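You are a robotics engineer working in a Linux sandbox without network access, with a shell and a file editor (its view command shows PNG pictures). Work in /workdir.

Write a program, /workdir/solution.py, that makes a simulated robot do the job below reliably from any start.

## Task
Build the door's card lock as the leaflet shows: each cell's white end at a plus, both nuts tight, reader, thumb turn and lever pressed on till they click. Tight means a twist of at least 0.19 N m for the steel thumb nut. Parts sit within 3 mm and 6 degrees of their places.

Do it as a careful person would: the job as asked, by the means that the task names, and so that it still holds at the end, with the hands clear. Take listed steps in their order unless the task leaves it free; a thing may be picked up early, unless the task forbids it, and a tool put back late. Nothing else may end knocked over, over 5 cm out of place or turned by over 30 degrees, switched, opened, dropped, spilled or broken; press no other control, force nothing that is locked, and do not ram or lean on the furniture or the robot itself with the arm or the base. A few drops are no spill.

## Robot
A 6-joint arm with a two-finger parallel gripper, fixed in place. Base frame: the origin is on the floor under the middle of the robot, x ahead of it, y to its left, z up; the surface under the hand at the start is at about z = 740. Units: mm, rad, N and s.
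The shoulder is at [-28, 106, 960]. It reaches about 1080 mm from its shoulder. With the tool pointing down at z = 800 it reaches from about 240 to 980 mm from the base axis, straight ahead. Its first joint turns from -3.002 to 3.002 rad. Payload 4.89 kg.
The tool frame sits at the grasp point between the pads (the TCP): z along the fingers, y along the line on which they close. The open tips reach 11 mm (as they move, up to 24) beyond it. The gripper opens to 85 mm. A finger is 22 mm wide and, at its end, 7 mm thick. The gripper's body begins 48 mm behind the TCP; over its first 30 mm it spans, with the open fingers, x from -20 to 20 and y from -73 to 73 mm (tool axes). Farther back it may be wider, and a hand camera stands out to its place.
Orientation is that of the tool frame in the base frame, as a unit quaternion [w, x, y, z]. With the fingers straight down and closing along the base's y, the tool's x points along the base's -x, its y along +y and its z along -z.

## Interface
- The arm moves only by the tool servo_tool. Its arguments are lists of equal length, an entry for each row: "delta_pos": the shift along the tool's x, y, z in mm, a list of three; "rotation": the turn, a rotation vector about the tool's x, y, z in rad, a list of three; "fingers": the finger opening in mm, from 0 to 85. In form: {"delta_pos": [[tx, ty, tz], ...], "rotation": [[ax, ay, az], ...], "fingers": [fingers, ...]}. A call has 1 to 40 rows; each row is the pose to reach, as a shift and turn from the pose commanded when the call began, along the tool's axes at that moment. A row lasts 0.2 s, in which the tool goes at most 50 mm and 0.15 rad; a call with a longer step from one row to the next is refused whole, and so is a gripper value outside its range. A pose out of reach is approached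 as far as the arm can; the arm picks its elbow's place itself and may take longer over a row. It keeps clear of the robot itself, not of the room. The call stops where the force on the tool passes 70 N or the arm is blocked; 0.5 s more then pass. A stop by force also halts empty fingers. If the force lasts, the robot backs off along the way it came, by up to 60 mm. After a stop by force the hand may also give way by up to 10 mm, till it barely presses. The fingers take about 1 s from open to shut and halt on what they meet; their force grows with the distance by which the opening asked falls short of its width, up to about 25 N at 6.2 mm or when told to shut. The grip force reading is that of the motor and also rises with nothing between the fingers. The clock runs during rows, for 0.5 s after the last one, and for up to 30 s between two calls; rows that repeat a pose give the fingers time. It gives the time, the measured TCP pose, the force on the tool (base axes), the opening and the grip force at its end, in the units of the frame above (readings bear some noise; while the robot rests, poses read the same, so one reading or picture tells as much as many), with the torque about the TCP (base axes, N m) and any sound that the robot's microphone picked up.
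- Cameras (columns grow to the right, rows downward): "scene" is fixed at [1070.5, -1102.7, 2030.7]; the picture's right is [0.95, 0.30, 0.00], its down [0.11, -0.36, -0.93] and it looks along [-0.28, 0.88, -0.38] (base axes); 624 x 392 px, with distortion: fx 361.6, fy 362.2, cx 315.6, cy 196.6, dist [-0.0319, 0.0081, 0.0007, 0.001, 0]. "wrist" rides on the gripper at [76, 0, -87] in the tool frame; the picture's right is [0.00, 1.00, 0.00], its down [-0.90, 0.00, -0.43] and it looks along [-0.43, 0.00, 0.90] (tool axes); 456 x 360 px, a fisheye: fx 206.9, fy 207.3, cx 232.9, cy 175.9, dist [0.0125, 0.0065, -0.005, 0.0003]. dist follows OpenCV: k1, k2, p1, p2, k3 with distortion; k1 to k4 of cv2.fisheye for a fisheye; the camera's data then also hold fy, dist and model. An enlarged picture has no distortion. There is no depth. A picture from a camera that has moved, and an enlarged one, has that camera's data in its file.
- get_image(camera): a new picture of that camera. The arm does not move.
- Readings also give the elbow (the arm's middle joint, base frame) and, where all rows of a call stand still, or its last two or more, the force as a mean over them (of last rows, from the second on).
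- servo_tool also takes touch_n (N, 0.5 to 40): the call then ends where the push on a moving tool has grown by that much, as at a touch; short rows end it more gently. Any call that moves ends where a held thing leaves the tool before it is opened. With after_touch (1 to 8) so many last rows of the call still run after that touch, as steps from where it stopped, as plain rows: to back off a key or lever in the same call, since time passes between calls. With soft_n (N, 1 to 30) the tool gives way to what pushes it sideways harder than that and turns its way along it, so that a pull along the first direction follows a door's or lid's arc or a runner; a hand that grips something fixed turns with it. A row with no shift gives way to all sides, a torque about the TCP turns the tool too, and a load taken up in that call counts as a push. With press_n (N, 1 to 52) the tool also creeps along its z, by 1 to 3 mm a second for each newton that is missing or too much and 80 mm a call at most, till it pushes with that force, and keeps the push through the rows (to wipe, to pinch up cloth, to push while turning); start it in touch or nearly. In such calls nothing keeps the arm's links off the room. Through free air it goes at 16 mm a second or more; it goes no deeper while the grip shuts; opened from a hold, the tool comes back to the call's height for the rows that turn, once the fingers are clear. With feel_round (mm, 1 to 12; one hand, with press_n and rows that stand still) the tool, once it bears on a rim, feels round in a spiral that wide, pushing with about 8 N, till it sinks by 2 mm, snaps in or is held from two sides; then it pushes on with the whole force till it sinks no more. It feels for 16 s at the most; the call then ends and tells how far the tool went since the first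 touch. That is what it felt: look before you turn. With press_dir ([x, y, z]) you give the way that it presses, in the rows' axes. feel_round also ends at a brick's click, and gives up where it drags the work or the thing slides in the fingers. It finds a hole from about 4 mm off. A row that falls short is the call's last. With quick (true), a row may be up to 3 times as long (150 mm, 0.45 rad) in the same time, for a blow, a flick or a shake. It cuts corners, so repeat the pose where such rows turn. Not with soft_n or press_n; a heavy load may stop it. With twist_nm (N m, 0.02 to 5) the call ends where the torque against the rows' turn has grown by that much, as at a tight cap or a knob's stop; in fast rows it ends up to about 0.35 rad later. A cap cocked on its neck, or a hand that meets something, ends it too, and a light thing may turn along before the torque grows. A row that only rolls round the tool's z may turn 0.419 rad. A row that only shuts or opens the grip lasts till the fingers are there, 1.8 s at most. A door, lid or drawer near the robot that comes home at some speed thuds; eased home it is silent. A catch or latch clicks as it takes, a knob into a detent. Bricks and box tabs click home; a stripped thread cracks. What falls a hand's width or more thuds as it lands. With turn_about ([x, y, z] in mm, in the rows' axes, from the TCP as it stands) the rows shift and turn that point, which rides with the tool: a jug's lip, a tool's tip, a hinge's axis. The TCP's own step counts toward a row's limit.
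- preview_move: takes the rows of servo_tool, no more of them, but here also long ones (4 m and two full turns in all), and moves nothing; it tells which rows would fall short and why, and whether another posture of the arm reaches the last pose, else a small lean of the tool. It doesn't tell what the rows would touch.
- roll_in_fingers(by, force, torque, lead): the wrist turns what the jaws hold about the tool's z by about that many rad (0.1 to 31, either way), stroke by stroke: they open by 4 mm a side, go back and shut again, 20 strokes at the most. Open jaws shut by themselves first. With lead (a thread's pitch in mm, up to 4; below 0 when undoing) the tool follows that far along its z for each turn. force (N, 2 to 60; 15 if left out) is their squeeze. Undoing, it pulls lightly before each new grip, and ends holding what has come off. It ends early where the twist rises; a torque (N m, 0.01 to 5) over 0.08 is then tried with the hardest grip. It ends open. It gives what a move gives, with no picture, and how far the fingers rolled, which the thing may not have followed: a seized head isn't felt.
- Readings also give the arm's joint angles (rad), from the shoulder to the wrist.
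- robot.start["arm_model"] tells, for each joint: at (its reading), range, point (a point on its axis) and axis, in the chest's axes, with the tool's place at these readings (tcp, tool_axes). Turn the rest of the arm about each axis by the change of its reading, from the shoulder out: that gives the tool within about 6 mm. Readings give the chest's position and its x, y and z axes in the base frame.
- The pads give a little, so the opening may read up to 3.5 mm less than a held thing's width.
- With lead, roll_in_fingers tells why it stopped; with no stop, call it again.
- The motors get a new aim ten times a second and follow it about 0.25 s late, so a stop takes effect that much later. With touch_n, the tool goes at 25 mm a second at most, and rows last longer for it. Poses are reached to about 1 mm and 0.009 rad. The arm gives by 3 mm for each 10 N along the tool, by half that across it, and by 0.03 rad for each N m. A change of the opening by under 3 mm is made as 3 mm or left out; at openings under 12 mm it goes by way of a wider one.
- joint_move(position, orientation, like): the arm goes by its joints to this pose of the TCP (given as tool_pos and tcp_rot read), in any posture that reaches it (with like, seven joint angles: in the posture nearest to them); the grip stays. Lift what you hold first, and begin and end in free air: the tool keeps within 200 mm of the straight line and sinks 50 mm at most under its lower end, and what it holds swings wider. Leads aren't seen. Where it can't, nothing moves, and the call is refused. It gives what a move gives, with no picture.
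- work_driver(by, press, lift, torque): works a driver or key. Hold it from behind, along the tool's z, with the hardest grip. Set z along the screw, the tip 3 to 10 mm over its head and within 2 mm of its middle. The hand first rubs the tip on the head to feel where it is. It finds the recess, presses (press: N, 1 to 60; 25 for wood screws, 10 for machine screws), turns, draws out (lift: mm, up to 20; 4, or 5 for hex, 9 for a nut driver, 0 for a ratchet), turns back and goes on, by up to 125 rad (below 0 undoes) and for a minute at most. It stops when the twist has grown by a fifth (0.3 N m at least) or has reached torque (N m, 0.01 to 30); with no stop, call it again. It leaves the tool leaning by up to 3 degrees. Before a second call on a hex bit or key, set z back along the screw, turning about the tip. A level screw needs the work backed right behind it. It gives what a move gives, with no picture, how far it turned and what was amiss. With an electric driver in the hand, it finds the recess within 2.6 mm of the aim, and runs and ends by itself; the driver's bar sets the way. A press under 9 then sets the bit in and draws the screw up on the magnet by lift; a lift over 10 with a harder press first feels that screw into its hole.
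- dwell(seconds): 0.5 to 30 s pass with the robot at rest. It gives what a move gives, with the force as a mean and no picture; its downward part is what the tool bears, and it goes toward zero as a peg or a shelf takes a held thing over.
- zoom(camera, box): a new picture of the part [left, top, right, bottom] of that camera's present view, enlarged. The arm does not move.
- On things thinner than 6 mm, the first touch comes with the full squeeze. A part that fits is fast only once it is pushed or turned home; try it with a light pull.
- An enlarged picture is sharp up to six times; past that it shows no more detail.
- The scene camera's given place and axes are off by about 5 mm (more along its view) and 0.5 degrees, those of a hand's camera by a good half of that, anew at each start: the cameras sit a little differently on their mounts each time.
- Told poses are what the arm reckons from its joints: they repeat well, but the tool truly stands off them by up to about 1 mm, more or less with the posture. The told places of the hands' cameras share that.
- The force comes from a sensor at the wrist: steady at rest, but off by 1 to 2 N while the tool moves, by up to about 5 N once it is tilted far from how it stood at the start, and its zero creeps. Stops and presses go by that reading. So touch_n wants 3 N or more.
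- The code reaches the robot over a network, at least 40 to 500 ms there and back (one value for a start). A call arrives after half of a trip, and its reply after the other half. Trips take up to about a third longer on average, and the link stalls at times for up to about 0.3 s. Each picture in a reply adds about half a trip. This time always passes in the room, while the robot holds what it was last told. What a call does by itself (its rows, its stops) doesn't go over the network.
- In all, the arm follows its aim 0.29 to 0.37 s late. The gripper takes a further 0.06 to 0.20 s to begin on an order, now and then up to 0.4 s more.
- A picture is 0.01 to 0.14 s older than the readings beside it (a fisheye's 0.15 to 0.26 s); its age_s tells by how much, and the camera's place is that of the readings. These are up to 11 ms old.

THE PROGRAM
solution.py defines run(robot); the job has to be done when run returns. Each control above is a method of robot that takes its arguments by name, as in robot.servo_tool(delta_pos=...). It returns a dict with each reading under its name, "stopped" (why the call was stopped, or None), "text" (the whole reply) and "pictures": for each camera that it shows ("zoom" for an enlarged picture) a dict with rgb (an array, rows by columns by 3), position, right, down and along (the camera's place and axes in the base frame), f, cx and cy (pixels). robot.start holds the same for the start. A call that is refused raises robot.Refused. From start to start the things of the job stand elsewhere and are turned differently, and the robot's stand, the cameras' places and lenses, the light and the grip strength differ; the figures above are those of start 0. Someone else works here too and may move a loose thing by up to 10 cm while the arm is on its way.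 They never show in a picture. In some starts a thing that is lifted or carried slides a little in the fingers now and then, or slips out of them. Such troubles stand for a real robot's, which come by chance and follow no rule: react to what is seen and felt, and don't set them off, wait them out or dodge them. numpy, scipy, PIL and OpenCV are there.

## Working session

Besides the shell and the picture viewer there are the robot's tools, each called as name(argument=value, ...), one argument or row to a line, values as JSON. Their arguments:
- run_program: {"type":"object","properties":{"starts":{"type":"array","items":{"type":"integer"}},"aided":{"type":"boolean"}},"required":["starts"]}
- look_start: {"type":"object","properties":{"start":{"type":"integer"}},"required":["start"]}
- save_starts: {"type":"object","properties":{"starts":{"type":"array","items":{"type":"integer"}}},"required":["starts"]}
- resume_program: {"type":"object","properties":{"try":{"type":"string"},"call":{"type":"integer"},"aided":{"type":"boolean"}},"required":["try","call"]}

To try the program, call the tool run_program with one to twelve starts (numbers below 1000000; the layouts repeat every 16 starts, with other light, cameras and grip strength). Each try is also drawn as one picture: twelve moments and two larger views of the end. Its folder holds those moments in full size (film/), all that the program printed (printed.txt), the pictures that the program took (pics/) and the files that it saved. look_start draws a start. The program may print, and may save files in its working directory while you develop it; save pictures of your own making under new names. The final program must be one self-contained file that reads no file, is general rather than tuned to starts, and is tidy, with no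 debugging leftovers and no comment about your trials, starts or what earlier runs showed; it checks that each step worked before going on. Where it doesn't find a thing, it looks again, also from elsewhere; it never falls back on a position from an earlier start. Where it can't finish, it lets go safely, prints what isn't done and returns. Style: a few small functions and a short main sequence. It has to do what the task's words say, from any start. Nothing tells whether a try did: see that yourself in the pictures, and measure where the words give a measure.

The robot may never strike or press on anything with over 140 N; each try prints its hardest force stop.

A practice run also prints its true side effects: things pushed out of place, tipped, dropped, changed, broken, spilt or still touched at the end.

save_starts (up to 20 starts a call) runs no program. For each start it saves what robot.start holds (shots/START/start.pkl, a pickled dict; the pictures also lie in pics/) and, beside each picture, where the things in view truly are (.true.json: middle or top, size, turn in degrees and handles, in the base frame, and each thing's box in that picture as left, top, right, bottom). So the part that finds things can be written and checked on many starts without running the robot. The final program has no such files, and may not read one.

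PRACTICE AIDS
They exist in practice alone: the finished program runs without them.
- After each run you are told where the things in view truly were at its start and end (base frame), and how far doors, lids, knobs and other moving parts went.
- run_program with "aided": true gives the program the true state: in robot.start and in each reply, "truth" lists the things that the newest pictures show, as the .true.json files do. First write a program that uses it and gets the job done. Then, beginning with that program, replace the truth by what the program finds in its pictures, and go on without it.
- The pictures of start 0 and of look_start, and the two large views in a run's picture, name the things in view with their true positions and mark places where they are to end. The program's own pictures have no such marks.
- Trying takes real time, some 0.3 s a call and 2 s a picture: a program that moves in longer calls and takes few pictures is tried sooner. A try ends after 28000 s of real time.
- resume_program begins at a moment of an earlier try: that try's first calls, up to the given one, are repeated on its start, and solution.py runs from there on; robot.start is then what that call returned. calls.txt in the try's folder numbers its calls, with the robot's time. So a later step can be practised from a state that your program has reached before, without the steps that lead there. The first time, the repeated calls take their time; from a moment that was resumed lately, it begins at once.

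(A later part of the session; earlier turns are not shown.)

```bash
cd /workdir && cat dev/p1.py | sed -n 1,449p
```

```text
"""Builds the door's card lock as the leaflet shows.

Every part is a small 3D model that is found and fitted in the hand camera's pictures.
Poses are 4 x 4 matrices in the base frame; lengths are in mm, angles in rad.
"""
from dataclasses import dataclass, field
from functools import lru_cache
from itertools import product

import cv2
import numpy as np
from numpy.linalg import inv, norm
from scipy.spatial.transform import Rotation

PI = np.pi
UP = np.array([0.0, 0.0, 1.0])
TABLE = 740.0
CHANCE = np.random.default_rng(0)


class Trouble(Exception):
    """A step did not work out."""


class Lost(Trouble):
    """A thing was not found."""


# ---------------------------------------------------------------- poses

def pose(x=0.0, y=0.0, z=0.0, turn=(0, 0, 0)):
    T = np.eye(4)
    T[:3, :3] = Rotation.from_rotvec(turn).as_matrix()
    T[:3, 3] = x, y, z
    return T


def spin(yaw):
    return pose(turn=(0, 0, yaw))


def apply(T, points):
    return np.asarray(points, float) @ T[:3, :3].T + T[:3, 3]


def turn_of(T):
    return Rotation.from_matrix(T[:3, :3]).as_rotvec()


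def heading(T):
    return np.arctan2(T[1, 0], T[0, 0])


def raised(T, height):
    return pose(z=height) @ T


def tipped(point, turn):
    """A turn about a point."""
    return pose(*point, turn) @ pose(*-np.asarray(point))


def lean_of(tool):
    return np.arccos(np.clip(-tool[2, 2], -1, 1))


def unit(v):
    return v / (norm(v, axis=-1, keepdims=True) + 1e-12)


def wrap(angle):
    return (angle + PI) % (2 * PI) - PI


DOWN = pose(turn=(0, PI, 0))


def tool_pose(point, yaw, lean=(0, 0, 0)):
    """The tool pointing down, its camera looking along yaw, then leant by a rotation vector."""
    return pose(*point, turn=lean) @ spin(yaw) @ DOWN


def yaw_and_lean(tool):
    axis = np.cross(-UP, tool[:3, 2])
    lean = unit(axis) * np.arctan2(norm(axis), -tool[2, 2])
    return turn_of(pose(turn=-lean) @ tool @ DOWN)[2], lean


# ---------------------------------------------------------------- shapes

@dataclass
class Shape:
    """Edge samples (point, tangent, the two faces' normals, is it only an outline) and convex solids."""
    edges: np.ndarray = field(default_factory=lambda: np.zeros((0, 13)))
    solids: list = field(default_factory=list)

    def __add__(self, other):
        return Shape(np.vstack([self.edges, other.edges]), self.solids + other.solids)

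    def moved(self, T):
        edges = self.edges.copy()
        edges[:, :12] = (edges[:, :12].reshape(-1, 3) @ T[:3, :3].T).reshape(-1, 12)
        edges[:, :3] += T[:3, 3]
        back = inv(T)
        return Shape(edges, [planes @ back for planes in self.solids])

    def bulk(self):
        return Shape(solids=self.solids)

    def spans(self, points, ways, margin):
        """For each solid, grown by a margin: the rays from the points that pass through it, where they enter and leave.

        A few of a solid's faces sort out most rays first.
        """
        starts, ways = np.vstack([points.T, np.ones(len(points))]), np.broadcast_to(ways, points.shape).T.copy()
        for planes in self.solids:
            rays, start, way = np.arange(len(points)), starts, ways
            for faces in [planes[::len(planes) // 6]] * (len(planes) > 12) + [planes]:
                rate = faces[:, :3] @ way + 1e-9
                reach = (margin - faces @ start) / rate
                enter, leave = (reach * (rate < 0)).max(0), np.where(rate > 0, reach, 1e4).min(0)
                hit = np.flatnonzero(enter < leave)
                rays, start, way = rays[hit], start[:, hit], way[:, hit]
            yield rays, enter[hit], leave[hit]

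    def hides(self, points, eye):
        """Which points a solid hides from the eye."""
        hidden = np.zeros(len(points), bool)
        for rays, enter, _ in self.spans(points, eye - points, -0.15):
            hidden[rays[enter < 1]] = True
        return hidden

    def escape(self, points, way, margin=0):
        """How far each point has to go along a way till it is past all solids."""
        far = np.zeros(len(points))
        for rays, _, leave in self.spans(points, way, margin):
            far[rays] = np.maximum(far[rays], leave)
        return far

    def seen_from(self, eye):
        ray = eye - self.edges[:, :3]
        a, b = (ray * self.edges[:, 6:9]).sum(1) > 0, (ray * self.edges[:, 9:12]).sum(1) > 0
        edges = self.edges[np.where(self.edges[:, 12] > 0, a ^ b, a | b)]
        return edges[~self.hides(edges[:, :3], eye)]

    def distance(self, points):
        """About how near the points come to the solids; below 0 inside."""
        return min([(p[:, :3] @ points.T + p[:, 3:]).max(0).min() for p in self.solids], default=1e3)


def outline(a, b, r=0, at=(0, 0), facets=12):
    """The corners, anticlockwise, of an a x b rectangle rounded by r."""
    r = min(r, a / 2, b / 2)
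    arcs = []
    for k, sign in enumerate([(1, 1), (-1, 1), (-1, -1), (1, -1)]):
        t = (k + np.linspace(0, 1, facets + 1)) * PI / 2
        arcs.append(np.multiply(sign, [a / 2 - r, b / 2 - r]) + r * np.c_[np.cos(t), np.sin(t)])
    corners = np.vstack(arcs)
    return corners[norm(corners - np.roll(corners, 1, 0), axis=1) > 1e-6] + at


def edge_samples(starts, ends, faces1, faces2, step, outline_only=False):
    rows = []
    for a, b, n1, n2 in zip(*np.broadcast_arrays(starts, ends, faces1, faces2)):
        count = max(1, round(norm(b - a) / step))
        points = a + ((np.arange(count) + 0.5) / count)[:, None] * (b - a)
        rows.append(np.c_[points, np.tile(np.r_[unit(b - a), n1, n2, outline_only], (count, 1))])
    return np.vstack(rows)


def body(a, b, r, z0, z1, chamfer=0, at=(0, 0), facets=12, step=1.0):
    """An upright prism on a rounded rectangle, with an optional chamfer round its top."""
    levels = [(z0, 0), (z1 - chamfer, 0)] + [(z1, chamfer)] * (chamfer > 0)
    rings = [np.insert(outline(a - 2 * inset, b - 2 * inset, r, at, facets), 2, z, 1) for z, inset in levels]
    walls = [unit(np.cross(np.roll(low, -1, 0) - low, high - low)) for low, high in zip(rings, rings[1:])]
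    faces = [-UP] + walls + [UP]
    edges = [edge_samples(ring, np.roll(ring, -1, 0), below, above, step)
             for ring, below, above in zip(rings, faces, faces[1:])]
    edges.append(edge_samples(rings[0], rings[1], np.roll(walls[0], 1, 0), walls[0], step, r > 0))
    planes = [np.c_[wall, -(wall * ring).sum(1)] for wall, ring in zip(walls, rings)]
    return Shape(np.vstack(edges), [np.vstack(planes + [[0, 0, 1, -z1], [0, 0, -1, z0]])])


def rod(d, z0, z1, chamfer=0, at=(0, 0), facets=12):
    return body(d, d, d / 2, z0, z1, chamfer, at, facets)


def mark(a, b, r, z, at=(0, 0), step=0.7, facing=UP):
    """The rim of a hole or of a printed mark on a level face."""
    corners = np.insert(outline(a, b, r, at, 8), 2, z, 1)
    return Shape(edge_samples(corners, np.roll(corners, -1, 0), facing, facing, step))


def ring(d, z, at=(0, 0), facing=UP):
    return mark(d, d, d / 2, z, at, facing=facing)


def joined(shapes):
    return sum(shapes, Shape())


@dataclass(eq=False)
class Kind:
    """A kind of thing; its frame is under the middle of its foot."""
    name: str
    shape: Shape
    level: float              # height of the face by which it is searched
    patches: list             # (colour, outline) on that face
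    symmetry: int             # ways round that count as the same
    grips: list = ()          # to fit it: (closing direction, width, height of the fingertips, shift to the side)
    pinches: list = ()        # to take it however it lies: (closing direction, width, point between the pads)
    lies: list = ()           # the turns that bring it to rest on another side
    reversible: bool = False  # upside down counts as the same
    stand: float = 0          # height of its foot over the table before it is fitted
    hollows: Shape = field(default_factory=Shape)  # holes and pockets that its solids leave out

    def __post_init__(self):
        self.points = self.shape.edges[::3, :3]
        low, high = self.shape.edges[:, :3].min(0), self.shape.edges[:, :3].max(0)
        self.middle, self.height, self.radius = (low + high) / 2, high[2], norm(high - low) / 2


SLOTS = (-27, -9, 9, 27)
PLUS_SIDE = (1, -1, 1, -1)
STUDS, PINS = (-146, 146), ((-40, -19), (-16, 19))
HOLDER_AT, BOARD_AT, MOTOR_AT, LEVER_AT, TURN_AT = -92, -28, 12, 56, 106
X, Y = (0, 0, PI / 2), (0, 0, 0)  # turns that bring y onto a closing direction
OVER, ON_X, ON_Y = (PI, 0, 0), (0, PI / 2, 0), (PI / 2, 0, 0)

DOOR = Kind("door", joined(
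    [body(316, 59, 0, -10, 0, step=2), body(350, 110, 0, -50, -10, step=3),
     mark(77.2, 55.6, 0, 0, (HOLDER_AT, 0), 2), mark(25.2, 41.2, 0, 0, (MOTOR_AT, 0), 1.5),
     mark(8.6, 8.6, 0, 0, (LEVER_AT, 0)), mark(6.6, 6.6, 0, 0, (TURN_AT, 0)), body(22, 156, 0, -50, -42).bulk()]
    + [rod(8, 0, 3.2, 0, at, 4) + rod(4, 3.2, 11.2, 0.8, at, 3) for at in PINS]
    + [rod(10, 0, 16, 0, (u, 0), 4) + rod(6, 16, 32, 1, (u, 0), 4) for u in STUDS]),
    0, [("grey", outline(316, 59))], 1, stand=50, hollows=joined(
        body(a, b, 0, -7, 0, at=(u, 0), step=99)
        for a, b, u in ((77, 55, HOLDER_AT), (25, 41, MOTOR_AT), (9, 9, LEVER_AT), (7, 7, TURN_AT))))
LONG = Kind("long spindle", body(8, 8, 0, 0, 75, 1.2), 75, [("grey", outline(7, 7))], 4,
            [(X, 8, 34, 0)], [(X, 8, (0, 0, z)) for z in (48, 58)], [ON_X], True, 6)
SHORT = Kind("short spindle", body(6, 6, 0, 0, 62, 1), 62, [("yellow", outline(6, 6))], 4,
             [(X, 6, 34, 0)], [(X, 6, (0, 0, z)) for z in (44, 52)], [ON_X], True, 6)
MOTOR = Kind("clutch motor", body(24, 40, 1, 0, 18, facets=2) + body(14, 24, 0.6, 18, 20, facets=1),
             18, [("grey", outline(24, 40))], 2, [(Y, 40, 9, 0), (X, 24, 9, 0)],
             [(Y, 40, (0, 0, 10))] + [(X, 24, (0, y, 10)) for y in (0, 10, -10)], [OVER, ON_X, ON_Y])
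CASSETTE = Kind("spring cassette", joined(
    [rod(42, 0, 12, 0.5), mark(9, 9, 0, 12, step=0.4), mark(9, 9, 0, 0, step=0.4, facing=-UP)]),
    12, [("yellow", outline(42, 42, 21))], 4, [((0, 0, k * PI / 16), 42, 2, 0) for k in (1, -1, 3, -3)],
    [((0, 0, k * PI / 16), 42, (0, 0, 6)) for k in (1, -1, 3, -3)], [ON_X], True)
HOLDER = Kind("cell holder", joined(
    [Shape(body(76, 54.4, 0, 0, 10).edges), body(76, 54.4, 0, 0, 2.5).bulk()]
    + [mark(15.2, 51.6, 0, 10, (u, 0), 2) for u in SLOTS]
    + [body(2.8, 54.4, 0, 0, 10, at=(u, 0)).bulk() for u in (-36.6, -18, 0, 18, 36.6)]
    + [body(76, 1.4, 0, 0, 10, at=(0, v)).bulk() for v in (-26.5, 26.5)]
    + [mark(9, 1.9, 0, 3.3, (u, 18 * side)) for u in SLOTS for side in (1, -1)]
    + [mark(1.9, 9, 0, 3.3, (u, 18 * side)) for u, side in zip(SLOTS, PLUS_SIDE)]),
    10, [("grey", outline(76, 54.4))], 2, [(Y, 54.4, 4, 0)],
    [(Y, 54.4, (x, 0, 5.5)) for x in (0, 22, -22)] + [(X, 76, (0, y, 5.5)) for y in (0, 14, -14)], [OVER, ON_X, ON_Y])
BOARD = Kind("circuit board", joined(
    [body(40, 52, 0, 0, 1.6), body(16, 19.8, 0, 1.6, 11.6)]
    + [ring(5.2, 1.6, (12 * s, 19 * s)) + ring(5.2, 0, (12 * s, 19 * s), -UP)
       + body(10, 7, 0, 1.6, 3.1, at=(11 * s, -18.5 * s)) for s in (1, -1)]),
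    1.6, [("green", outline(40, 52))], 2, [(X, 16, 3.8, 0)],
    [(X, 16, (0, 0, 7)), (Y, 19.8, (0, 0, 7)), (Y, 52, (0, 0, 1))] + [(X, 40, (0, y, 1)) for y in (0, 12, -12)], [OVER])
CELL = Kind("cell", joined(
    [rod(14.1, -25.1, 12.35), rod(14.1, 12.35, 23.3), rod(5, 23.3, 25.1, facets=3)]).moved(pose(z=7, turn=ON_X)),
    7, [("green", outline(37.6, 14, at=(-6.2, 0))), ("grey", outline(11, 14, at=(18, 0)))], 1,
    [(X, 50.2, 5, s) for s in (0, 3, -3, 6.5, -6.5)] + [(X, 50.2, 7.8, 0)],
    [(X, 50.2, (0, 0, 7))] + [(Y, 14, (x, 0, 6)) for x in (0, 12, -12)])
COVER = Kind("lock cover", joined(
    [body(324.2, 66, 0, 0, 29, step=2), mark(67.7, 45.7, 3, 29, (HOLDER_AT, 0), 1.5),
     ring(13.5, 29, (LEVER_AT, 0)), ring(10.6, 29, (TURN_AT, 0))] + [ring(6.8, 29, (u, 0)) for u in STUDS]),
    29, [("grey", outline(324, 66))], 1, [(Y, 66, 6, 0)],
    [(Y, 66, (x, 0, z)) for x, z in ((0, 12), (0, 20), (0, 26), (16, 22), (-16, 22))])
NUT = Kind("thumb nut", rod(27, 4, 14, facets=3) + rod(16, 0, 4, facets=6) + ring(6.5, 14) + ring(6.5, 0, facing=-UP),
           14, [("grey", outline(27, 27, 13.5))], 12, [((0, 0, PI / 12), 26.5, 4, 0)],
           [((0, 0, PI / 12), 26.5, (0, 0, 9))], [OVER, ON_X])
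BUSH = Kind("nylon bush", rod(32, 0, 8) + ring(12.4, 8) + ring(12.4, 0, facing=-UP), 8, [("grey", outline(32, 32, 16))], 12,
            [(X, 32, 1.8, 0)], [(X, 32, (0, 0, 4.6))], [ON_X], True)
READER = Kind("card reader", joined(
    [body(78, 56, 6, 3, 14, 2, facets=4), body(67, 45, 3, 0, 3, facets=2)]
    + [ring(d + w, 14.3) for d in (10, 22, 34) for w in (-1.5, 1.5)]),
    14, [("grey", outline(78, 56, 6))], 2, [(Y, 56, 4.5, 0)],
    [(Y, 56, (x, 0, 7.5)) for x in (0, 20, -20)] + [(X, 78, (0, 0, 7.5))], [OVER, ON_X, ON_Y])
TURN = Kind("thumb turn", rod(24, 0, 14.3) + body(10, 32, 3, 14.3, 27.8, 1.5, facets=3) + mark(6.6, 6.6, 0, 0, facing=-UP),
            21, [("grey", outline(24, 28, 12))], 2, [(X, 10, 16, 0)],
            [(X, 10, (0, 0, 21)), (Y, 32, (0, 0, 21)), (X, 24, (0, 0, 7))], [OVER, ON_X, ON_Y])
LEVER = Kind("lever", joined(
    [rod(24, 0, 43, 1), body(18, 117, 5.8, 28.3, 41.7, 3, at=(0, -55.5), facets=3), mark(8.6, 8.6, 0, 0, facing=-UP)]),
    42, [("grey", outline(17, 125, 6, (0, -51)))], 1, [(X, 24, 16, 0)],
    [(X, 24, (0, 0, 20)), (X, 24, (0, 0, 30)), (Y, 24, (0, 0, 8)), (X, 18, (0, -35, 35))],
    [OVER, ON_X, (0, -PI / 2, 0)], stand=30)
REST = Kind("cell rest", joined([body(136, 60, 0, 0, 3, step=2)] + [
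    body(3, 8, 0, 3, 9, at=at).bulk() for at in product(range(-63, 64, 18), (-20, 20))]),
    3, [("grey", outline(136, 60))], 2)
ON_RACK = {LONG: -45, SHORT: -2, LEVER: 44}
RACK = Kind("spindle block", joined(
    [body(124, 60, 0, 0, 30, step=2), body(8, 8, 0, 30, 56, at=(44, 0)).bulk(),
     body(18, 82, 0, 0, 3, at=(44, -71), step=2), body(18, 12, 0, 0, 57, at=(44, -104), step=2)]),
    30, [], 1, hollows=joined(body(9, 9, 0, 6, 56, at=(u, 0), step=99) for u in ON_RACK.values()))
LEAFLET = Kind("leaflet", (body(420, 324, 0, -4, 0, at=(0, 162), step=6) + body(420, 324, 0, -150, 0, at=(0, 162)).bulk())
               .moved(pose(z=3, turn=(0.95, 0, 0))), 3, [("grey", outline(420, 30, at=(0, 15)))], 1)
NEIGHBOURS = Kind("neighbours", joined(  # the other work to the left and right, which the hand keeps off
    [body(300, 800, 0, 0, 30, at=(-615, 0), step=9), body(300, 800, 0, 0, 200, at=(600, 0), step=9)]), 0, [], 1)
BEDS = {CELL: (HOLDER, REST), LEVER: (RACK,)}  # things whose edges run close beside those of what lies in them


@lru_cache
def lies_of(kind):
    """The ways in which a thing may lie, each as a kind of its own with the thing's pose in it."""
    lies = [(kind, np.eye(4))]
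    for turn in kind.lies:
        T = pose(turn=turn) @ pose(*-kind.middle)
        T = raised(T, -apply(T, kind.points)[:, 2].min())
        shape = kind.shape.moved(T)
        hull = cv2.convexHull(np.float32(shape.edges[:, :2]))[:, 0]
        level = np.median(shape.seen_from(1e5 * UP)[:, 2])
        lies.append((Kind(kind.name, shape, level, [(kind.patches[0][0], hull)], 1 + kind.reversible), T))
    return lies


def plainest(kind, T):
    """Of the poses that mean the same for a thing, the most upright."""
    if kind is CELL:
        return T @ tipped(kind.middle, (-np.arctan2(T[2, 1], T[2, 2]), 0, 0))
    return T @ pose(z=kind.height, turn=OVER) if kind.reversible and T[2, 2] < 0 else T


# ---------------------------------------------------------------- pictures

class View:
    """One picture of the hand camera; `camera` is its pose, `cover` what hides things in it."""

    def __init__(self, picture, tool, camera, cover):
        self.lens, self.tool, self.camera, self.cover = picture, tool, camera, cover
        self.rgb = np.asarray(picture["rgb"], np.float32)
        self.tones = cv2.GaussianBlur(12 * np.sqrt(self.rgb + 8), (0, 0), 0.8)
        self.new_edges, self.new_areas = np.ones((2, *self.rgb.shape[:2]), np.float32)
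        self.grain = 0.2 + np.median(norm(self.tones[2:] - self.tones[:-2], axis=2)) / 2

    def pixels(self, local):
        return lens_pixels(self.lens, local)

    def shows(self, local, margin=4):
        uv = self.pixels(local)
        return (local[:, 2] > 10) & (uv > margin).all(1) & (uv < np.subtract(self.rgb.shape[1::-1], margin + 1)).all(1)

    def ignore(self, things):
        """Blanks out things that are known, so that they are not taken for others."""
        for thing in things:
            to_camera = inv(self.camera) @ thing.pose
            local = apply(to_camera, thing.kind.shape.seen_from(inv(to_camera)[:3, 3])[:, :3])
            local = local[local[:, 2] > 30]
            spots = np.int32(self.pixels(local).round())
            for spot, radius in zip(spots.tolist(), np.int32(1.8 * self.lens["f"] / local[:, 2] + 0.5).tolist()):
                cv2.circle(self.new_edges, spot, radius, 0, -1)
            for mask in [self.new_areas] + [self.new_edges] * (thing.kind is LEAFLET) if len(spots) else []:
                cv2.fillConvexPoly(mask, cv2.convexHull(spots), 0)

    def nearest_edges(self, local, tangents, reach):
        """For points in the camera's frame: the nearest edge's pixel, the normal and how clear the edge is."""
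        uv = self.pixels(local)
        along = unit(self.pixels(local + 0.1 * tangents) - uv)
        across = along[:, ::-1] * [1, -1]
        steps = np.arange(-np.ceil(reach) - 2, np.ceil(reach) + 3)
        slopes = []
        for shift in (-2, 0, 2):
            spots = ((uv + shift * along)[:, None] + steps[:, None] * across[:, None]).astype(np.float32)
            profile = cv2.remap(self.tones, spots, None, cv2.INTER_LINEAR, borderMode=cv2.BORDER_REPLICATE)
            slopes.append((profile[:, 2:] - profile[:, :-2]) / 2)
        slope = np.maximum(norm(np.mean(slopes, 0), axis=2) - 0.5 * norm(slopes[0] - slopes[2], axis=2) / 2, 0)
        before, here, after, steps = slope[:, :-2], slope[:, 1:-1], slope[:, 2:], steps[2:-2]
        merit = np.sqrt(here) * ((here >= before) & (here >= after)) * np.exp(-(steps / reach) ** 2)
        best = np.arange(len(uv)), merit.argmax(1)
        a, b, c = before[best], here[best], after[best]
        offset = steps[best[1]] + np.clip(0.5 * (a - c) / np.minimum(a - 2 * b + c, -1e-6), -0.5, 0.5)
        found = uv + offset[:, None] * across
        new = cv2.remap(self.new_edges, np.float32(found[None]), None, cv2.INTER_NEAREST)[0]
        return found, across, np.clip((b / self.grain - 1.2) / 2, 0, 1) * (merit[best] > 0) * new


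def told_camera(picture):
    axes = np.c_[picture["right"], picture["down"], picture["along"]]
    return pose(*picture["position"], Rotation.from_matrix(axes).as_rotvec())


def lens_pixels(lens, local):
    flat = local[:, :2] / np.maximum(local[:, 2:], 1e-3)
    if lens.get("model") == "fisheye":
        radius = norm(local[:, :2], axis=1, keepdims=True)
        angle = np.arctan2(radius, local[:, 2:])
        flat = unit(local[:, :2]) * angle * np.polyval([*lens["dist"][::-1], 1], angle ** 2)
    return flat * [lens["f"], lens.get("fy", lens["f"])] + [lens["cx"] - 0.5, lens["cy"] - 0.5]


@dataclass(order=True)
class Fit:
    sure: float                               # midway between the support and its least in any one direction
    support: float                            # the share of the visible edges that were found
    pose: np.ndarray = field(compare=False)
    mount: np.ndarray = field(compare=False)  # the correction to the camera's mount


def fit(shape, guess, views, slack, reach=1.5, mount_slack=(0,) * 6):
    """Moves a shape until its edges lie on those in the pictures.

    slack: how far off the guess may be along and about its own axes; reach: how far to look at first.
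    With mount_slack the camera's mount is fitted too.
    """
    scale = np.r_[slack, mount_slack]
    x = np.zeros(12)

    def poses(x):
        d = x * scale
        return guess @ pose(*d[:3], d[3:6]), pose(*d[6:9], d[9:])

    def misses(x):
        T, mount = poses(x)
        return np.concatenate([((view.pixels(apply(inv(view.camera @ mount) @ T, points)) - found) * across).sum(1)
                               for view, points, found, across, _, _ in matches])

    for span in [reach * 0.7 ** k for k in range(12) if reach * 0.7 ** k > 0.5] + [0.5, 0.5]:
        T, mount = poses(x)
        matches = []
        for view in views:
            to_camera = inv(view.camera @ mount) @ T
            edges = shape.seen_from(inv(to_camera)[:3, 3])
            edges = edges[view.shows(apply(to_camera, edges[:, :3]))]
            edges = edges[~view.cover.hides(apply(T, edges[:, :3]), view.camera[:3, 3])]
            if len(edges):
                local = apply(to_camera, edges[:, :3])
                pixels = np.clip(span * view.lens["f"] / local[:, 2].mean(), 2, 40)
                found = view.nearest_edges(local, edges[:, 3:6] @ to_camera[:3, :3].T, pixels)
                matches.append((view, edges[:, :3], *found, np.tile([pixels, 160 / len(edges)], (len(edges), 1))))
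        if sum(len(match[1]) for match in matches) < 15:
            return Fit(0.0, 0.0, guess, np.eye(4))
        clear, (pixels, share) = (np.concatenate([match[k] for match in matches]).T for k in (4, 5))
        miss = misses(x)
        slopes = np.array([(misses(x + 1e-3 * e) - miss) / 1e-3 if s else 0 * miss
                           for e, s in zip(np.eye(12), scale)]).T
        step = np.zeros(12)
        for _ in range(6):
            weight = clear * share / pixels / (1 + (3 * (miss + slopes @ step) / pixels) ** 2) ** 1.5
            step = -np.linalg.solve(slopes.T @ (slopes * weight[:, None]) + np.eye(12), slopes.T @ (weight * miss) + x)
        x = x + step
    found = clear * (np.abs(miss + slopes @ step) < 0.6 * pixels)
    across = np.vstack([match[3] for match in matches])
    worst = np.linalg.eigvals(np.linalg.solve(across.T @ across + np.eye(2), across.T * found @ across)).real.min()
    return Fit((found.mean() + worst) / 2, found.mean(), *poses(x))
```

```bash
cd /workdir && cat dev/p2.py dev/p3.py dev/p9.py dev/e6.py dev/e12.py dev/res.sh; sed -n 380,435p runs/050_start220/calls.txt | cut -c1-200
```

```text
# ---------------------------------------------------------------- searching

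def colour_maps(rgb, wood):
    """How grey (or black), green and yellow each pixel is, beside the colour of the table's wood."""
    r, g, b = np.moveaxis(np.log(rgb + 12), 2, 0)
    warm, leafy = r - b - wood[0], g - r - wood[1]
    green = np.clip((leafy - 0.3) / 0.15, 0, 1) * np.clip((g - b - 0.08) / 0.08, 0, 1)
    grey = np.clip(np.maximum((-warm - 0.1) / 0.12, (wood[2] - g - 0.7) / 0.25), 0, 1)
    return {"green": green, "grey": grey * (1 - green),
            "yellow": np.clip((g - b - wood[0] - wood[1] - 0.15) / 0.2, 0, 1)}


def wood_colour(views):
    logs = np.log(np.vstack([view.rgb[::4, ::4].reshape(-1, 3) for view in views]) + 12)
    tints = np.c_[logs[:, 0] - logs[:, 2], logs[:, 1] - logs[:, 0], logs[:, 1]]
    return np.median(tints[(tints[:, 0] > 0.2) & (logs[:, 1] > 4)], axis=0)


def plan_view(views, frame, size, grid, colours, wood):
    """Edge directions and colours on the plane of a frame, as the pictures show them together."""
    nx, ny = (np.array(size) / grid / 2).astype(int)
    points = np.stack([*np.meshgrid(np.arange(-nx, nx + 1), np.arange(-ny, ny + 1)), np.zeros((2 * ny + 1, 2 * nx + 1))], 2)
    points = apply(frame, grid * points.reshape(-1, 3))
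    total, weights = 0, 1e-3
    for view in views:
        local = apply(inv(view.camera), points)
        shown = view.shows(local).reshape(2 * ny + 1, -1)
        if not shown.any():
            continue
        coarser = grid * view.lens["f"] / np.median(local[shown.ravel(), 2])
        spots = np.clip(view.pixels(local), -9, 9999).reshape(*shown.shape, 2).astype(np.float32)
        rgb = cv2.remap(cv2.GaussianBlur(view.rgb, (0, 0), max(0.5, 0.4 * coarser)), spots, None,
                        cv2.INTER_LINEAR, borderMode=cv2.BORDER_REPLICATE)
        dy, dx = np.gradient(np.log(rgb + 20), axis=(0, 1))
        new_edges, new_areas = (cv2.remap(mask, spots, None, cv2.INTER_LINEAR) for mask in (view.new_edges, view.new_areas))
        gain = new_edges / ((dx * dx + dy * dy).sum(2) + 0.004)
        maps = colour_maps(rgb, wood)
        maps["grey"] *= new_areas
        layers = [gain * (dx * dx - dy * dy).sum(2), 2 * gain * (dx * dy).sum(2)] + [maps[c] for c in colours]
        weight = cv2.distanceTransform(shown.astype(np.uint8), cv2.DIST_L1, 3).clip(0, 40 / grid)[..., None]
        total, weights = total + weight * np.dstack(layers), weights + weight
    return np.float32(total / weights + np.zeros((2 * ny + 1, 2 * nx + 1, 2 + len(colours))))


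def template(kind, edges, yaw, grid, half):
    """What plan_view shows of a thing that is turned by yaw."""
    layers = np.zeros((2 * half + 1, 2 * half + 1, 2 + len(kind.patches)), np.float32)
    turn = spin(yaw)[:2, :2].T
    x, y = np.round((edges[:, :2] - kind.middle[:2]) @ turn / grid + half).astype(int).T
    angle = 2 * (np.arctan2(edges[:, 4], edges[:, 3]) + yaw)
    np.add.at(layers[..., :2], (y, x), -0.5 * np.c_[np.cos(angle), np.sin(angle)] / len(edges))
    for k, (_, corners) in enumerate(kind.patches):
        corners = (corners - kind.middle[:2]) @ turn / grid + half
        inside = cv2.fillPoly(np.zeros(layers.shape[:2], np.uint8), [np.int32(16 * corners)], 1, shift=4)
        around = cv2.dilate(inside, np.ones((7, 7), np.uint8)) - inside
        layers[..., 2 + k] = 0.5 * (inside / inside.sum() - around / around.sum()) / len(kind.patches)
    return layers


def candidates(kind, views, frame, size, wood, count):
    """The likeliest poses of a thing that stands on the frame's plane, its middle within size round the origin."""
    edges = kind.shape.seen_from(1e5 * UP)
    edges = edges[(np.abs(edges[:, 2] - kind.level) < 7.5) & (np.abs(edges[:, 5]) < 0.5)]
    radius = norm(edges[:, :2] - kind.middle[:2], axis=1).max()
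    grid = np.clip(np.clip(np.ptp(edges[:, :2], axis=0).min() / 4, radius / 45, radius / 9), 1, 6)
    half = int(radius / grid) + 5
    plan = plan_view(views, frame @ pose(z=kind.level), np.add(size, 2 * half * grid), grid,
                     [colour for colour, _ in kind.patches], wood)
    span = 2 * PI / kind.symmetry
    yaws = np.linspace(0, span, int(span * radius / grid / 1.5) + 1, endpoint=False)
    best, best_yaw = -1, 0
    for yaw in yaws:
        score = cv2.matchTemplate(plan, template(kind, edges, yaw, grid, half), cv2.TM_CCORR)
        best, best_yaw = np.maximum(best, score), np.where(score > best, yaw, best_yaw)
    found = []
    for _ in range(count):
        row, column = np.unravel_index(best.argmax(), best.shape)
        x, y = (np.array([column, row]) - np.array(best.shape[::-1]) // 2) * grid
        found.append((float(best[row, column]), frame @ pose(x, y) @ spin(best_yaw[row, column]) @ pose(*-kind.middle[:2])))
        cv2.circle(best, (int(column), int(row)), int(max(min(12, radius), radius / 3) / grid), -1, -1)
    return found


# ---------------------------------------------------------------- the arm

def tip_reach(opening):
    """How far the fingertips stand beyond the TCP."""
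    return np.interp(opening, [0, 14, 24, 32, 42, 56, 66, 75, 85], [24.3, 24.6, 24.3, 23.6, 22.4, 19.9, 17.7, 14.9, 11.1])


def hand_boxes(opening):
    """The fingers and the gripper's body as boxes (x size, y size, y middle, z from, z to) in the tool frame."""
    tip = tip_reach(opening)
    layers = [(22, 7.5, 0, 5), (22, 15, 5, 36), (30, 34, 36, 60)]
    knuckles = np.interp(opening, [0, 23, 50, 85], [126, 132, 136, 146])
    return [(wide, thick, side * (opening + thick) / 2, tip - top, tip - low)
            for wide, thick, low, top in layers for side in (1, -1)] + [(42, knuckles, 0, -78, -48)]


@lru_cache
def hand_points(opening, fine):
    """Points all over the fingers, the gripper, its camera and the wrist, in the tool frame."""
    boxes = [(0, *box, fine * (1 + k // 2)) for k, box in enumerate(hand_boxes(opening))]
    boxes += [(82, 40, 34, 0, -118, -75, 14), (0, 130, 18, 0, -125, -95, 14), (-40, 36, 46, 0, -122, -74, 14),
              (0, 84, 50, 0, -250, -83, 25), (0, 50, 84, 0, -250, -78, 25)]
    return np.vstack([list(product(*(np.linspace(low, high, int((high - low) / step) + 2) for low, high in
                                     ((x - a / 2, x + a / 2), (y - b / 2, y + b / 2), (z0, z1)))))
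                      for x, a, b, y, z0, z1, step in boxes])


@lru_cache
def hand_shape(opening):
    return joined(body(a + 1, b + 1, 0, z0, z1 + 0.5, at=(0, y), step=99).bulk() for a, b, y, z0, z1 in hand_boxes(opening))


class Arm:
    """Moves the tool to poses in the base frame and takes pictures."""
    AXIS, SHOULDER, SIDEWAYS, WRIST, TOOL, STRETCH, ROLL = np.array([60.0, 0, 0]), 960, 134, 100, 242, 806, 2.9

    def __init__(self, robot):
        self.robot, self.state, self.opening = robot, robot.start, 85.0
        self.lens = robot.start["pictures"]["wrist"]
        self.mount = inv(self.tool) @ told_camera(self.lens)
        self.mount_error, self.aim, self.clicked = np.eye(4), self.tool, False

    @property
    def tool(self):
        return pose(*self.state["tool_pos"], Rotation.from_quat(np.roll(self.state["tcp_rot"], -1)).as_rotvec())

    def posture(self, tool):
        """The first joint's angle, the wrist's roll, and the middles of the wrist's first joint and the forearm's end."""
        wrist = tool[:3, 3] - self.TOOL * tool[:3, 2] - self.AXIS
        swing = np.arctan2(wrist[1], wrist[0]) - np.arcsin(self.SIDEWAYS / max(norm(wrist[:2]), self.SIDEWAYS))
        sideways = np.array([-np.sin(swing), np.cos(swing), 0])
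        outward = unit(np.cross(tool[:3, 2], sideways))
        roll = np.arctan2(outward @ tool[:3, 1], -outward @ tool[:3, 0])
        return swing, roll, self.AXIS + wrist - self.WRIST * outward - np.outer([0, self.SIDEWAYS], sideways)

    def reaches(self, tool):
        _, roll, joints = self.posture(tool)
        return abs(roll) < self.ROLL and 200 < norm(joints[1] - self.AXIS - self.SHOULDER * UP) < self.STRETCH

    def call(self, control, **arguments):
        """Runs a control that moves the robot; tells why it stopped, if it did."""
        try:
            self.state = getattr(self.robot, control)(**arguments)
        except self.robot.Refused as refusal:
            raise Trouble(f"a move was refused: {refusal}")
        self.aim = self.tool
        for sound in " ".join(line for line in self.state["text"].splitlines() if line.startswith("heard")).split():
            self.clicked = "snap" in sound or self.clicked and "pop" not in sound
        return self.state["stopped"]

    def servo(self, poses, **options):
        """Runs rows through these poses. `aim` follows the commanded pose, which the tool reaches only roughly."""
        steps = [inv(self.aim) @ T for T in poses]
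        stopped = self.call("servo_tool", delta_pos=[T[:3, 3].tolist() for T in steps],
                            rotation=[turn_of(T).tolist() for T in steps], fingers=[self.opening] * len(steps), **options)
        shift, turn = poses[-1][:3, 3] - self.tool[:3, 3], turn_of(poses[-1] @ inv(self.tool))
        log("      resid", shift, 1000 * turn, bool(self.state["stopped"]), options)
        if "press_n" not in options:
            shift, turn = (np.where(np.abs(d) < 2 * most, d.clip(-most, most), 0)
                           for d, most in ((shift, 0.7), (turn, 0.006)))
            self.aim = pose(*self.tool[:3, 3] + shift, turn_of(pose(turn=turn) @ self.tool))
        return stopped

    def line(self, start, goal, speed):
        """Poses from start to goal, easing in and out; the wrist rolls the way that keeps it off its stops."""
        (yaw0, lean0), (yaw1, lean1) = yaw_and_lean(start), yaw_and_lean(goal)
        (swing0, roll0, _), (swing1, roll1, _) = self.posture(start), self.posture(goal)
        rough = wrap(swing1 - swing0) - (roll1 - roll0)
        turn = rough + wrap(yaw1 - yaw0 - rough)
        shift = goal[:3, 3] - start[:3, 3]
        count = int(1.3 * max(norm(shift), 340 * (abs(turn) + norm(lean1 - lean0))) / speed) + 1
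        times = np.arange(1, count + 1) / count
        return [tool_pose(start[:3, 3] + t * shift, yaw0 + t * turn, lean0 + t * (lean1 - lean0))
                for t in times - 0.25 * np.sin(2 * PI * times) / (2 * PI)]

    def move(self, *goals, speed=48):
        rows, start = [], self.aim
        for goal in goals:
            rows, start = rows + self.line(start, goal, speed), goal
        while rows:
            count = 20 if len(rows) > 38 or norm(turn_of(inv(self.tool) @ rows[min(20, len(rows) - 1)])) > 1.2 else 38
            part, rows = rows[:count], rows[count:]
            stopped = self.servo(part + part[-1:] * (1 if rows else 2))
            if not stopped and norm(self.state["force"]) < 8 and 3 < norm(part[-1][:3, 3] - self.tool[:3, 3]) < 25:
                stopped = self.servo(part[-1:] * 3)
            if norm(self.state["force"]) > 14:
                raise Trouble("the hand has met something")
            if stopped or norm(part[-1][:3, 3] - self.tool[:3, 3]) > 8:
                raise Trouble(stopped or "the arm cannot get there")

    def look(self, point=None, size=0):
        """A picture of `size` mm round a point, or of all that the hand camera sees."""
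        mount = self.mount @ self.mount_error
        if point is None:
            picture = self.robot.get_image(camera="wrist")["pictures"]["wrist"]
        else:
            local = apply(inv(self.tool @ mount), [point])
            half = np.clip(self.lens["f"] * np.arctan(size / 2 / norm(local)), 20, 110)
            middle = np.clip(lens_pixels(self.lens, local)[0], half, np.subtract(self.lens["rgb"].shape[1::-1], half))
            picture = self.robot.zoom(camera="wrist", box=np.r_[middle - half, middle + half].tolist())["pictures"]["zoom"]
        tool = pose(*self.state["tool_pos"], turn_of(told_camera(picture) @ inv(self.mount)))
        return View(picture, tool, tool @ mount, hand_shape(round(self.state["grip_width"])).moved(tool))

    def viewpoints(self, point, distance, yaw=None):
        """Poses from which the camera looks down on a point, the handiest first."""
        outward = unit((point - self.AXIS) * [1, 1, 0])
        wish = yaw_and_lean(self.tool)[0] if yaw is None else yaw
        ways = sorted(product(np.arange(0, 1.01, 0.1), np.arange(-PI, PI, PI / 8)), key=lambda c: 8 * c[0] + abs(c[1]))
        tools = (tool_pose(point, wish + turn, lean * np.cross(outward, UP)) @ pose(*-self.mount[:3, 3] - distance * UP)
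                 for lean, turn in ways)
        return filter(self.reaches, tools)

    def viewpoint(self, point, distance, yaw=None):
        for tool in self.viewpoints(point, distance, yaw):
            return tool
        raise Trouble("there is no place to look from")

    def settle(self, goal, point):
        """Goes to a pose; as the arm aims in whole millimetres, steps on till a point of the tool is nearest its place."""
        self.move(goal, speed=10)
        for _ in range(3):
            steps = np.round(0.88 * (apply(goal, point) - apply(self.tool, point)) * [1, 1, 0])
            if steps.any():
                self.servo([pose(*steps) @ self.aim] * 3)

    def wiggle(self):
        """Leans lightly on what was touched and shifts to and fro by a millimetre, so that a part finds its hole."""
        star = [(0, 0), (1, 0), (0, 1), (-1, 0), (0, -1), (1, 0), (1, 1), (0, 0), (-1, 1), (0, 1),
                (0, 0), (-1, 0), (-1, -1), (0, 0), (1, -1), (0, -1), (0, 0)]
        self.servo([pose(x, y, -1) @ self.aim for x, y in star for _ in range(2)])

    def grip(self, opening):
        self.opening = float(opening)
        self.servo([self.aim] * 3)
        return self.state["grip_width"]

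    def feel(self, shift, force, step=3.0):
        """Shifts the tool until it touches something; tells whether it did."""
        count = min(int(norm(shift) / step) + 1, 39)
        rows = [pose(*shift * (k + 1) / count) @ self.aim for k in range(count)]
        return bool(self.servo(rows + rows[-1:], touch_n=force))


def log(*a):
    np.set_printoptions(precision=2, suppress=True, linewidth=200)
    open("log.txt", "a").write(" ".join(f"{x:.2f}" if isinstance(x, (float, np.floating)) else str(x) for x in a) + "\n")


class Spy:
    def __init__(self, robot, calls=0):
        self.robot, self.start, self.calls, self.Refused, self.truth = robot, robot.start, calls, robot.Refused, {}

    def __getattr__(self, name):
        def call(**k):
            self.calls += 1
            if _time.process_time() > 1800 or self.calls > 900:
                log("GAVE UP: dev time limit")
                raise DevAbort()
            r = getattr(self.robot, name)(**k)
            if r.get("truth"):
                self.truth = r["truth"]
            t = r["text"]
            extra = [l for l in t.split("\n") if not l.startswith(("clock", "tool_pos", "tcp_rot", "force", "ft_torque", "grip_", "joint", "elbow", "chest", "mean force"))]
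            open("texts.txt", "a").write(f"{self.calls} {name} {[(a, b) for a, b in k.items() if a not in ('delta_pos', 'rotation', 'fingers', 'box')]} {r.get('tool_pos')} {r.get('force')} {r.get('ft_torque')} {r.get('grip_width')} {' | '.join(l for l in extra if not l.startswith('joints allow'))[:500] if name not in ('zoom', 'get_image') else ''}\n")
            return r
        return call


def checkpoint(bench, name, **more):
    import pickle
    arm = bench.arm
    spy = arm.robot
    K = {id(v): k for k, v in globals().items() if isinstance(v, Kind)}
    pickle.dump(dict(calls=spy.calls, state={k: v for k, v in arm.state.items() if k != "pictures"}, lens=arm.lens, mount=arm.mount, mount_error=arm.mount_error, opening=arm.opening, wood=bench.wood,
                     things=[(K[id(t.kind)], t.pose, ("step", STEPS.index(t.fitted)) if t.fitted in STEPS else t.fitted, t.astray) for t in bench.things], held=bench.things.index(bench.held) if bench.held else None,
                     in_hand=bench.in_hand, more=more, aim=arm.aim, places=bench.places), open(f"cp_{name}.pkl", "wb"))
    log("CHECKPOINT", name, "call", spy.calls)


def restore(robot, path):
    import pickle
    d = pickle.load(open(path, "rb"))
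    arm = Arm.__new__(Arm)
    arm.robot, arm.state, arm.lens, arm.mount, arm.mount_error, arm.opening = Spy(robot, d["calls"]), d["state"], d["lens"], d["mount"], d["mount_error"], d["opening"]
    if "tool_pos" in robot.start:
        arm.state = robot.start
    arm.aim, arm.clicked = d.get("aim", arm.tool), False
    bench = Bench(arm)
    bench.places = d.get("places", [])
    bench.wood, bench.things = np.r_[d["wood"], 5.0][:3], [Thing(globals()[k], T, f, a is True) for k, T, f, a in d["things"]]
    bench.door, bench.in_hand = bench.things[0], d["in_hand"]
    for t in bench.things[1:]:
        if isinstance(t.fitted, tuple):
            t.fitted = STEPS[t.fitted[1]]
        elif t.fitted:
            t.fitted = min((s for s in STEPS if s.kind is t.kind), key=lambda s: norm(seats_of(bench, s)[0][:3, 3] - t.pose[:3, 3]))
    if not any(t.kind is NEIGHBOURS for t in bench.things):
        bench.things.append(Thing(NEIGHBOURS, bench.level(bench.door.pose[:3, 3], 0)))
    bench.held = None if d["held"] is None else bench.things[d["held"]]
    return bench, d["more"]


def after_trouble(bench, thing, trouble):
    checkpoint(bench, f"trouble{bench.arm.robot.calls}")
    log("   truth", [(apply(inv(bench.door.pose), t["centre"]).round().tolist(), round(t["yaw"] - np.degrees(heading(bench.door.pose))), t["tilt"]) for t in bench.arm.robot.truth or [] if thing.kind.name.split()[-1] in t["name"] and "holder" not in t["name"].replace(thing.kind.name, "") and "rest" not in t["name"]])


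def after_step(bench, step):
    seat = seats_of(bench, step)[0]
    mid = apply(seat, step.kind.middle)
    near = [t for t in bench.arm.robot.truth or [] if step.kind.name.split()[-1] in t["name"] and "holder" not in t["name"].replace(step.kind.name, "") and "rest" not in t["name"]]
    if near:
        t = min(near, key=lambda t: norm(np.subtract(t["centre"], mid)))
        log("TRUTH", step.kind.name, (np.subtract(t["centre"], mid) @ bench.door.pose[:3, :3]).round(1), "yaw", round(np.degrees(wrap(np.radians(t["yaw"]) - heading(seat)))), "tilt", t["tilt"])
    log("cpu", _time.process_time(), _time.time() % 10000)
    checkpoint(bench, f"{STEPS.index(step) + 1}")


class DevAbort(Exception):
    pass


import time as _time
STEPS = INSIDE + OUTSIDE
def _miss(T, arm, last=[None]):
    if last[0] != arm.state["clock"]:
        log("   miss", T[:3, 3], np.degrees(turn_of(T)), arm.state["force"], arm.state["clock"])
    last[0] = arm.state["clock"]


log.after_trouble, log.after_step, log.miss = after_trouble, after_step, _miss
import time as _time
T0 = _time.time()


class DevAbort(Exception):
    pass
import ctypes as _ct
for _k in (-3, -1):
    _ct.CDLL(None).mallopt(_k, 1 << (25 if _k == -3 else 28))


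def finish(bench):
    try:
        build(bench) if undone(bench, INSIDE) else [do(bench, step) for step in undone(bench, OUTSIDE)]
        log("ALL DONE", bench.arm.state["clock"], bench.arm.robot.calls)
    except Trouble as t:
        log("GAVE UP", t)
    withdraw(bench)
    checkpoint(bench, "end")


def run(robot):
    bench = Bench(Arm(Spy(robot)))
    bench.calibrate(bench.find_door())
    bench.survey()
    checkpoint(bench, "0")
    finish(bench)


def run(robot):
    bench, _ = restore(robot, CP)
    for step in undone(bench, STEPS)[:N]:
        do(bench, step)
    print("".join(l for l in open("log.txt") if "resid" not in l))


#!/bin/bash
# res.sh RUN CHECKPOINT -> solution.py resumes from that checkpoint
cd /workdir; dev/mk.sh dev/e10.py; echo "CP = '/workdir/runs/$1/cp_$2.pkl'" >> solution.py
python -c "
import pickle; print('call', pickle.load(open('/workdir/runs/$1/cp_$2.pkl','rb'))['calls'])"
380 1394.9 s servo_tool
381 1398.1 s servo_tool
382 1398.5 s zoom
383 1407.2 s servo_tool
384 1412.5 s servo_tool
385 1417.9 s servo_tool
386 1421.7 s servo_tool
387 1422.1 s zoom
388 1424.4 s servo_tool
389 1427.6 s servo_tool
390 1429.6 s servo_tool
391 1432.0 s servo_tool
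392 1432.4 s zoom
393 1440.4 s servo_tool
394 1440.8 s zoom
395 1447.3 s servo_tool
396 1449.4 s servo_tool
397 1457.4 s servo_tool
398 1459.0 s servo_tool
399 1459.4 s zoom
400 1465.8 s servo_tool
401 1471.9 s servo_tool
402 1476.3 s servo_tool
403 1476.8 s zoom
404 1479.7 s servo_tool
405 1481.8 s servo_tool
406 1484.0 s servo_tool
407 1489.0 s servo_tool
408 1491.1 s servo_tool
409 1493.2 s servo_tool
410 1495.2 s servo_tool
411 1498.8 s servo_tool
412 1499.2 s zoom
413 1502.8 s servo_tool
414 1503.2 s zoom
415 1506.8 s servo_tool
416 1507.3 s zoom
417 1539.5 s servo_tool
418 1540.0 s zoom
419 1555.5 s servo_tool
420 1556.0 s zoom
421 1559.7 s servo_tool
422 1560.2 s zoom
423 1563.7 s servo_tool
424 1564.1 s zoom
425 1597.1 s servo_tool
426 1597.5 s zoom
427 1601.1 s servo_tool
428 1601.6 s zoom
429 1605.2 s servo_tool
430 1605.7 s zoom
431 1638.0 s servo_tool
432 1638.4 s zoom
433 1642.0 s servo_tool
434 1642.4 s zoom
435 1646.1 s servo_tool
```

```bash
cd /workdir && ls runs/050_start220 && ls runs/050_start220/pics | sed -n '/^38/,/^417/p' | tr '\n' ' '; cat dev/t36.py; cat dev/rp.py; cat runs/050_start220/pics/403_zoom.json
```

```text
calls.txt
film
film.png
pics
printed.txt
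solution.py
380_zoom.json 380_zoom.png 382_zoom.json 382_zoom.png 384_zoom.json 384_zoom.png 389_zoom.json 389_zoom.png 391_zoom.json 391_zoom.png 394_zoom.json 394_zoom.png 404_zoom.json 404_zoom.png 406_zoom.json 406_zoom.png 408_zoom.json 408_zoom.png 413_zoom.json 413_zoom.png 415_zoom.json 415_zoom.png 418_zoom.json 418_zoom.png 429_zoom.json 429_zoom.png 431_zoom.json 431_zoom.png 434_zoom.json 434_zoom.png 439_zoom.json 439_zoom.png 444_zoom.json 444_zoom.png 446_zoom.json 446_zoom.png 452_zoom.json 452_zoom.png 456_zoom.json 456_zoom.png 465_zoom.json 465_zoom.png 467_zoom.json 467_zoom.png 469_zoom.json 469_zoom.png 472_zoom.json 472_zoom.png 474_zoom.json 474_zoom.png 476_zoom.json 476_zoom.png 478_zoom.json 478_zoom.png 480_zoom.json 480_zoom.png 482_zoom.json 482_zoom.png 484_zoom.json 484_zoom.png 487_zoom.json 487_zoom.png 489_zoom.json 489_zoom.png 491_zoom.json 491_zoom.png 494_zoom.json 494_zoom.png 496_zoom.json 496_zoom.png 498_zoom.json 498_zoom.png 500_zoom.json 500_zoom.png 502_zoom.json 502_zoom.png 504_zoom.json 504_zoom.png 506_zoom.json 506_zoom.png 509_zoom.json 509_zoom.png 512_zoom.json 512_zoom.png 514_zoom.json 514_zoom.png 516_zoom.json 516_zoom.png 518_zoom.json 518_zoom.png 520_zoom.json 520_zoom.png 522_zoom.json 522_zoom.png 525_zoom.json 525_zoom.png 527_zoom.json 527_zoom.png 529_zoom.json 529_zoom.png 531_zoom.json 531_zoom.png 533_zoom.json 533_zoom.png 535_zoom.json 535_zoom.png 537_zoom.json 537_zoom.png 539_zoom.json 539_zoom.png 541_zoom.json 541_zoom.png 546_zoom.json 546_zoom.png 548_zoom.json 548_zoom.png 550_zoom.json 550_zoom.png 552_zoom.json 552_zoom.png 554_zoom.json 554_zoom.png 556_zoom.json 556_zoom.png 558_zoom.json 558_zoom.png 560_zoom.json 560_zoom.png 563_zoom.json 563_zoom.png 565_zoom.json 565_zoom.png 567_zoom.json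 567_zoom.png 569_zoom.json 569_zoom.png 571_zoom.json 571_zoom.png 574_zoom.json 574_zoom.png 576_zoom.json 576_zoom.png 578_zoom.json 578_zoom.png 580_zoom.json 580_zoom.png 582_zoom.json 582_zoom.png 584_zoom.json 584_zoom.png 587_zoom.json 587_zoom.png 589_zoom.json 589_zoom.png 592_zoom.json 592_zoom.png 594_zoom.json 594_zoom.png 596_zoom.json 596_zoom.png 598_zoom.json 598_zoom.png 600_zoom.json 600_zoom.png 602_zoom.json 602_zoom.png 605_zoom.json 605_zoom.png 607_zoom.json 607_zoom.png 609_zoom.json 609_zoom.png 611_zoom.json 611_zoom.png 613_zoom.json 613_zoom.png 615_zoom.json 615_zoom.png 617_zoom.json 617_zoom.png 619_zoom.json 619_zoom.png 621_zoom.json 621_zoom.png 625_zoom.json 625_zoom.png 628_zoom.json 628_zoom.png 630_zoom.json 630_zoom.png 632_zoom.json 632_zoom.png 634_zoom.json 634_zoom.png 636_zoom.json 636_zoom.png 638_zoom.json 638_zoom.png 640_zoom.json 640_zoom.png 642_zoom.json 642_zoom.png 644_zoom.json 644_zoom.png 647_zoom.json 647_zoom.png 649_zoom.json 649_zoom.png 651_zoom.json 651_zoom.png 654_zoom.json 654_zoom.png 656_zoom.json 656_zoom.png 658_zoom.json 658_zoom.png 660_zoom.json 660_zoom.png 662_zoom.json 662_zoom.png 664_zoom.json 664_zoom.png 666_zoom.json 666_zoom.png 668_zoom.json 668_zoom.png 670_zoom.json 670_zoom.png 672_zoom.json 672_zoom.png 674_zoom.json 674_zoom.png 677_zoom.json 677_zoom.png 679_zoom.json 679_zoom.png 681_zoom.json 681_zoom.png 683_zoom.json 683_zoom.png 685_zoom.json 685_zoom.png 687_zoom.json 687_zoom.png 689_zoom.json 689_zoom.png 691_zoom.json 691_zoom.png 693_zoom.json 693_zoom.png 695_zoom.json 695_zoom.png 697_zoom.json 697_zoom.png 699_zoom.json 699_zoom.png """t36.py RUN first last [step]: zoom pictures of a final run by call number"""
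import sys,glob,cv2,numpy as np
sys.path.insert(0,'/workdir/dev')
from io2 import *
d='/workdir/runs/'+sys.argv[1]
calls=[int(l.split()[0]) for l in open(d+'/calls.txt') if l[0].isdigit() and l.split()[-1]=='zoom']
fs=sorted(glob.glob(d+'/pics/*_zoom.png'),key=lambda s:int(s.split('/')[-1].split('_')[0]))
ims=[]
for c,f in zip(calls,fs):
    if int(sys.argv[2])<=c<=int(sys.argv[3]):
        p=load(f); im=cv2.resize(np.uint8(255*(np.asarray(p['rgb'])[::-1,::-1]/255)**0.75),(340,340),interpolation=cv2.INTER_AREA)
        cv2.putText(im,f"{c} z{p['position'][2]:.0f}",(3,16),0,0.6,(255,255,0),2); ims.append(im)
print(len(calls),len(fs),len(ims))
save('m.png',tile(ims[:12],4))
"""offline helpers: rebuild views of a run"""
import sys,re,glob,time; sys.path.insert(0,'/workdir/dev')
from lock import *
import lock
from io2 import *
np.set_printoptions(precision=2,suppress=True,linewidth=200)
class R: start={}; Refused=Exception
def quiet(): lock.log=lambda *a:None
def loud(): lock.log=lambda *a:print(*[f"{x:.2f}" if isinstance(x,(float,np.floating)) else x for x in a])
def cp(run,name): return restore(R,f'/workdir/runs/{run}/cp_{name}.pkl')[0]
def calls(run):
    out={};pos=None
    for l in open(f'/workdir/runs/{run}/texts.txt'):
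        n,name=l.split()[:2]
        m=re.search(r'\] \[([-\d., ]+)\] \[[-\d., ]+\] \[[-\d., ]+\] ([\d.]+)',l)
        if m: pos=([float(x) for x in m[1].split(',')],float(m[2]))
        out[int(n)]=(name,pos)
    return out
def view(run,n,b,C={}):
    if run not in C: C[run]=calls(run)
    name,(pos,w)=C[run][n]
    f=sorted(glob.glob(f'/workdir/runs/{run}/pics/*_zoom.png'),key=lambda s:int(s.split('/')[-1].split('_')[0]))[zooms(run).index(n)]
    p=load(f); arm=b.arm
    tool=pose(*pos,turn_of(told_camera(p)@inv(arm.mount)))
    return View(p,tool,tool@arm.mount@arm.mount_error,hand_shape(round(w)).moved(tool))
def zooms(run,a=0,z=10**6): return [n for n,(name,_) in calls(run).items() if name=='zoom' and a<=n<=z]
def dframe(b,p): return apply(inv(b.door.pose),p)cat: runs/050_start220/pics/403_zoom.json: No such file or directory
```

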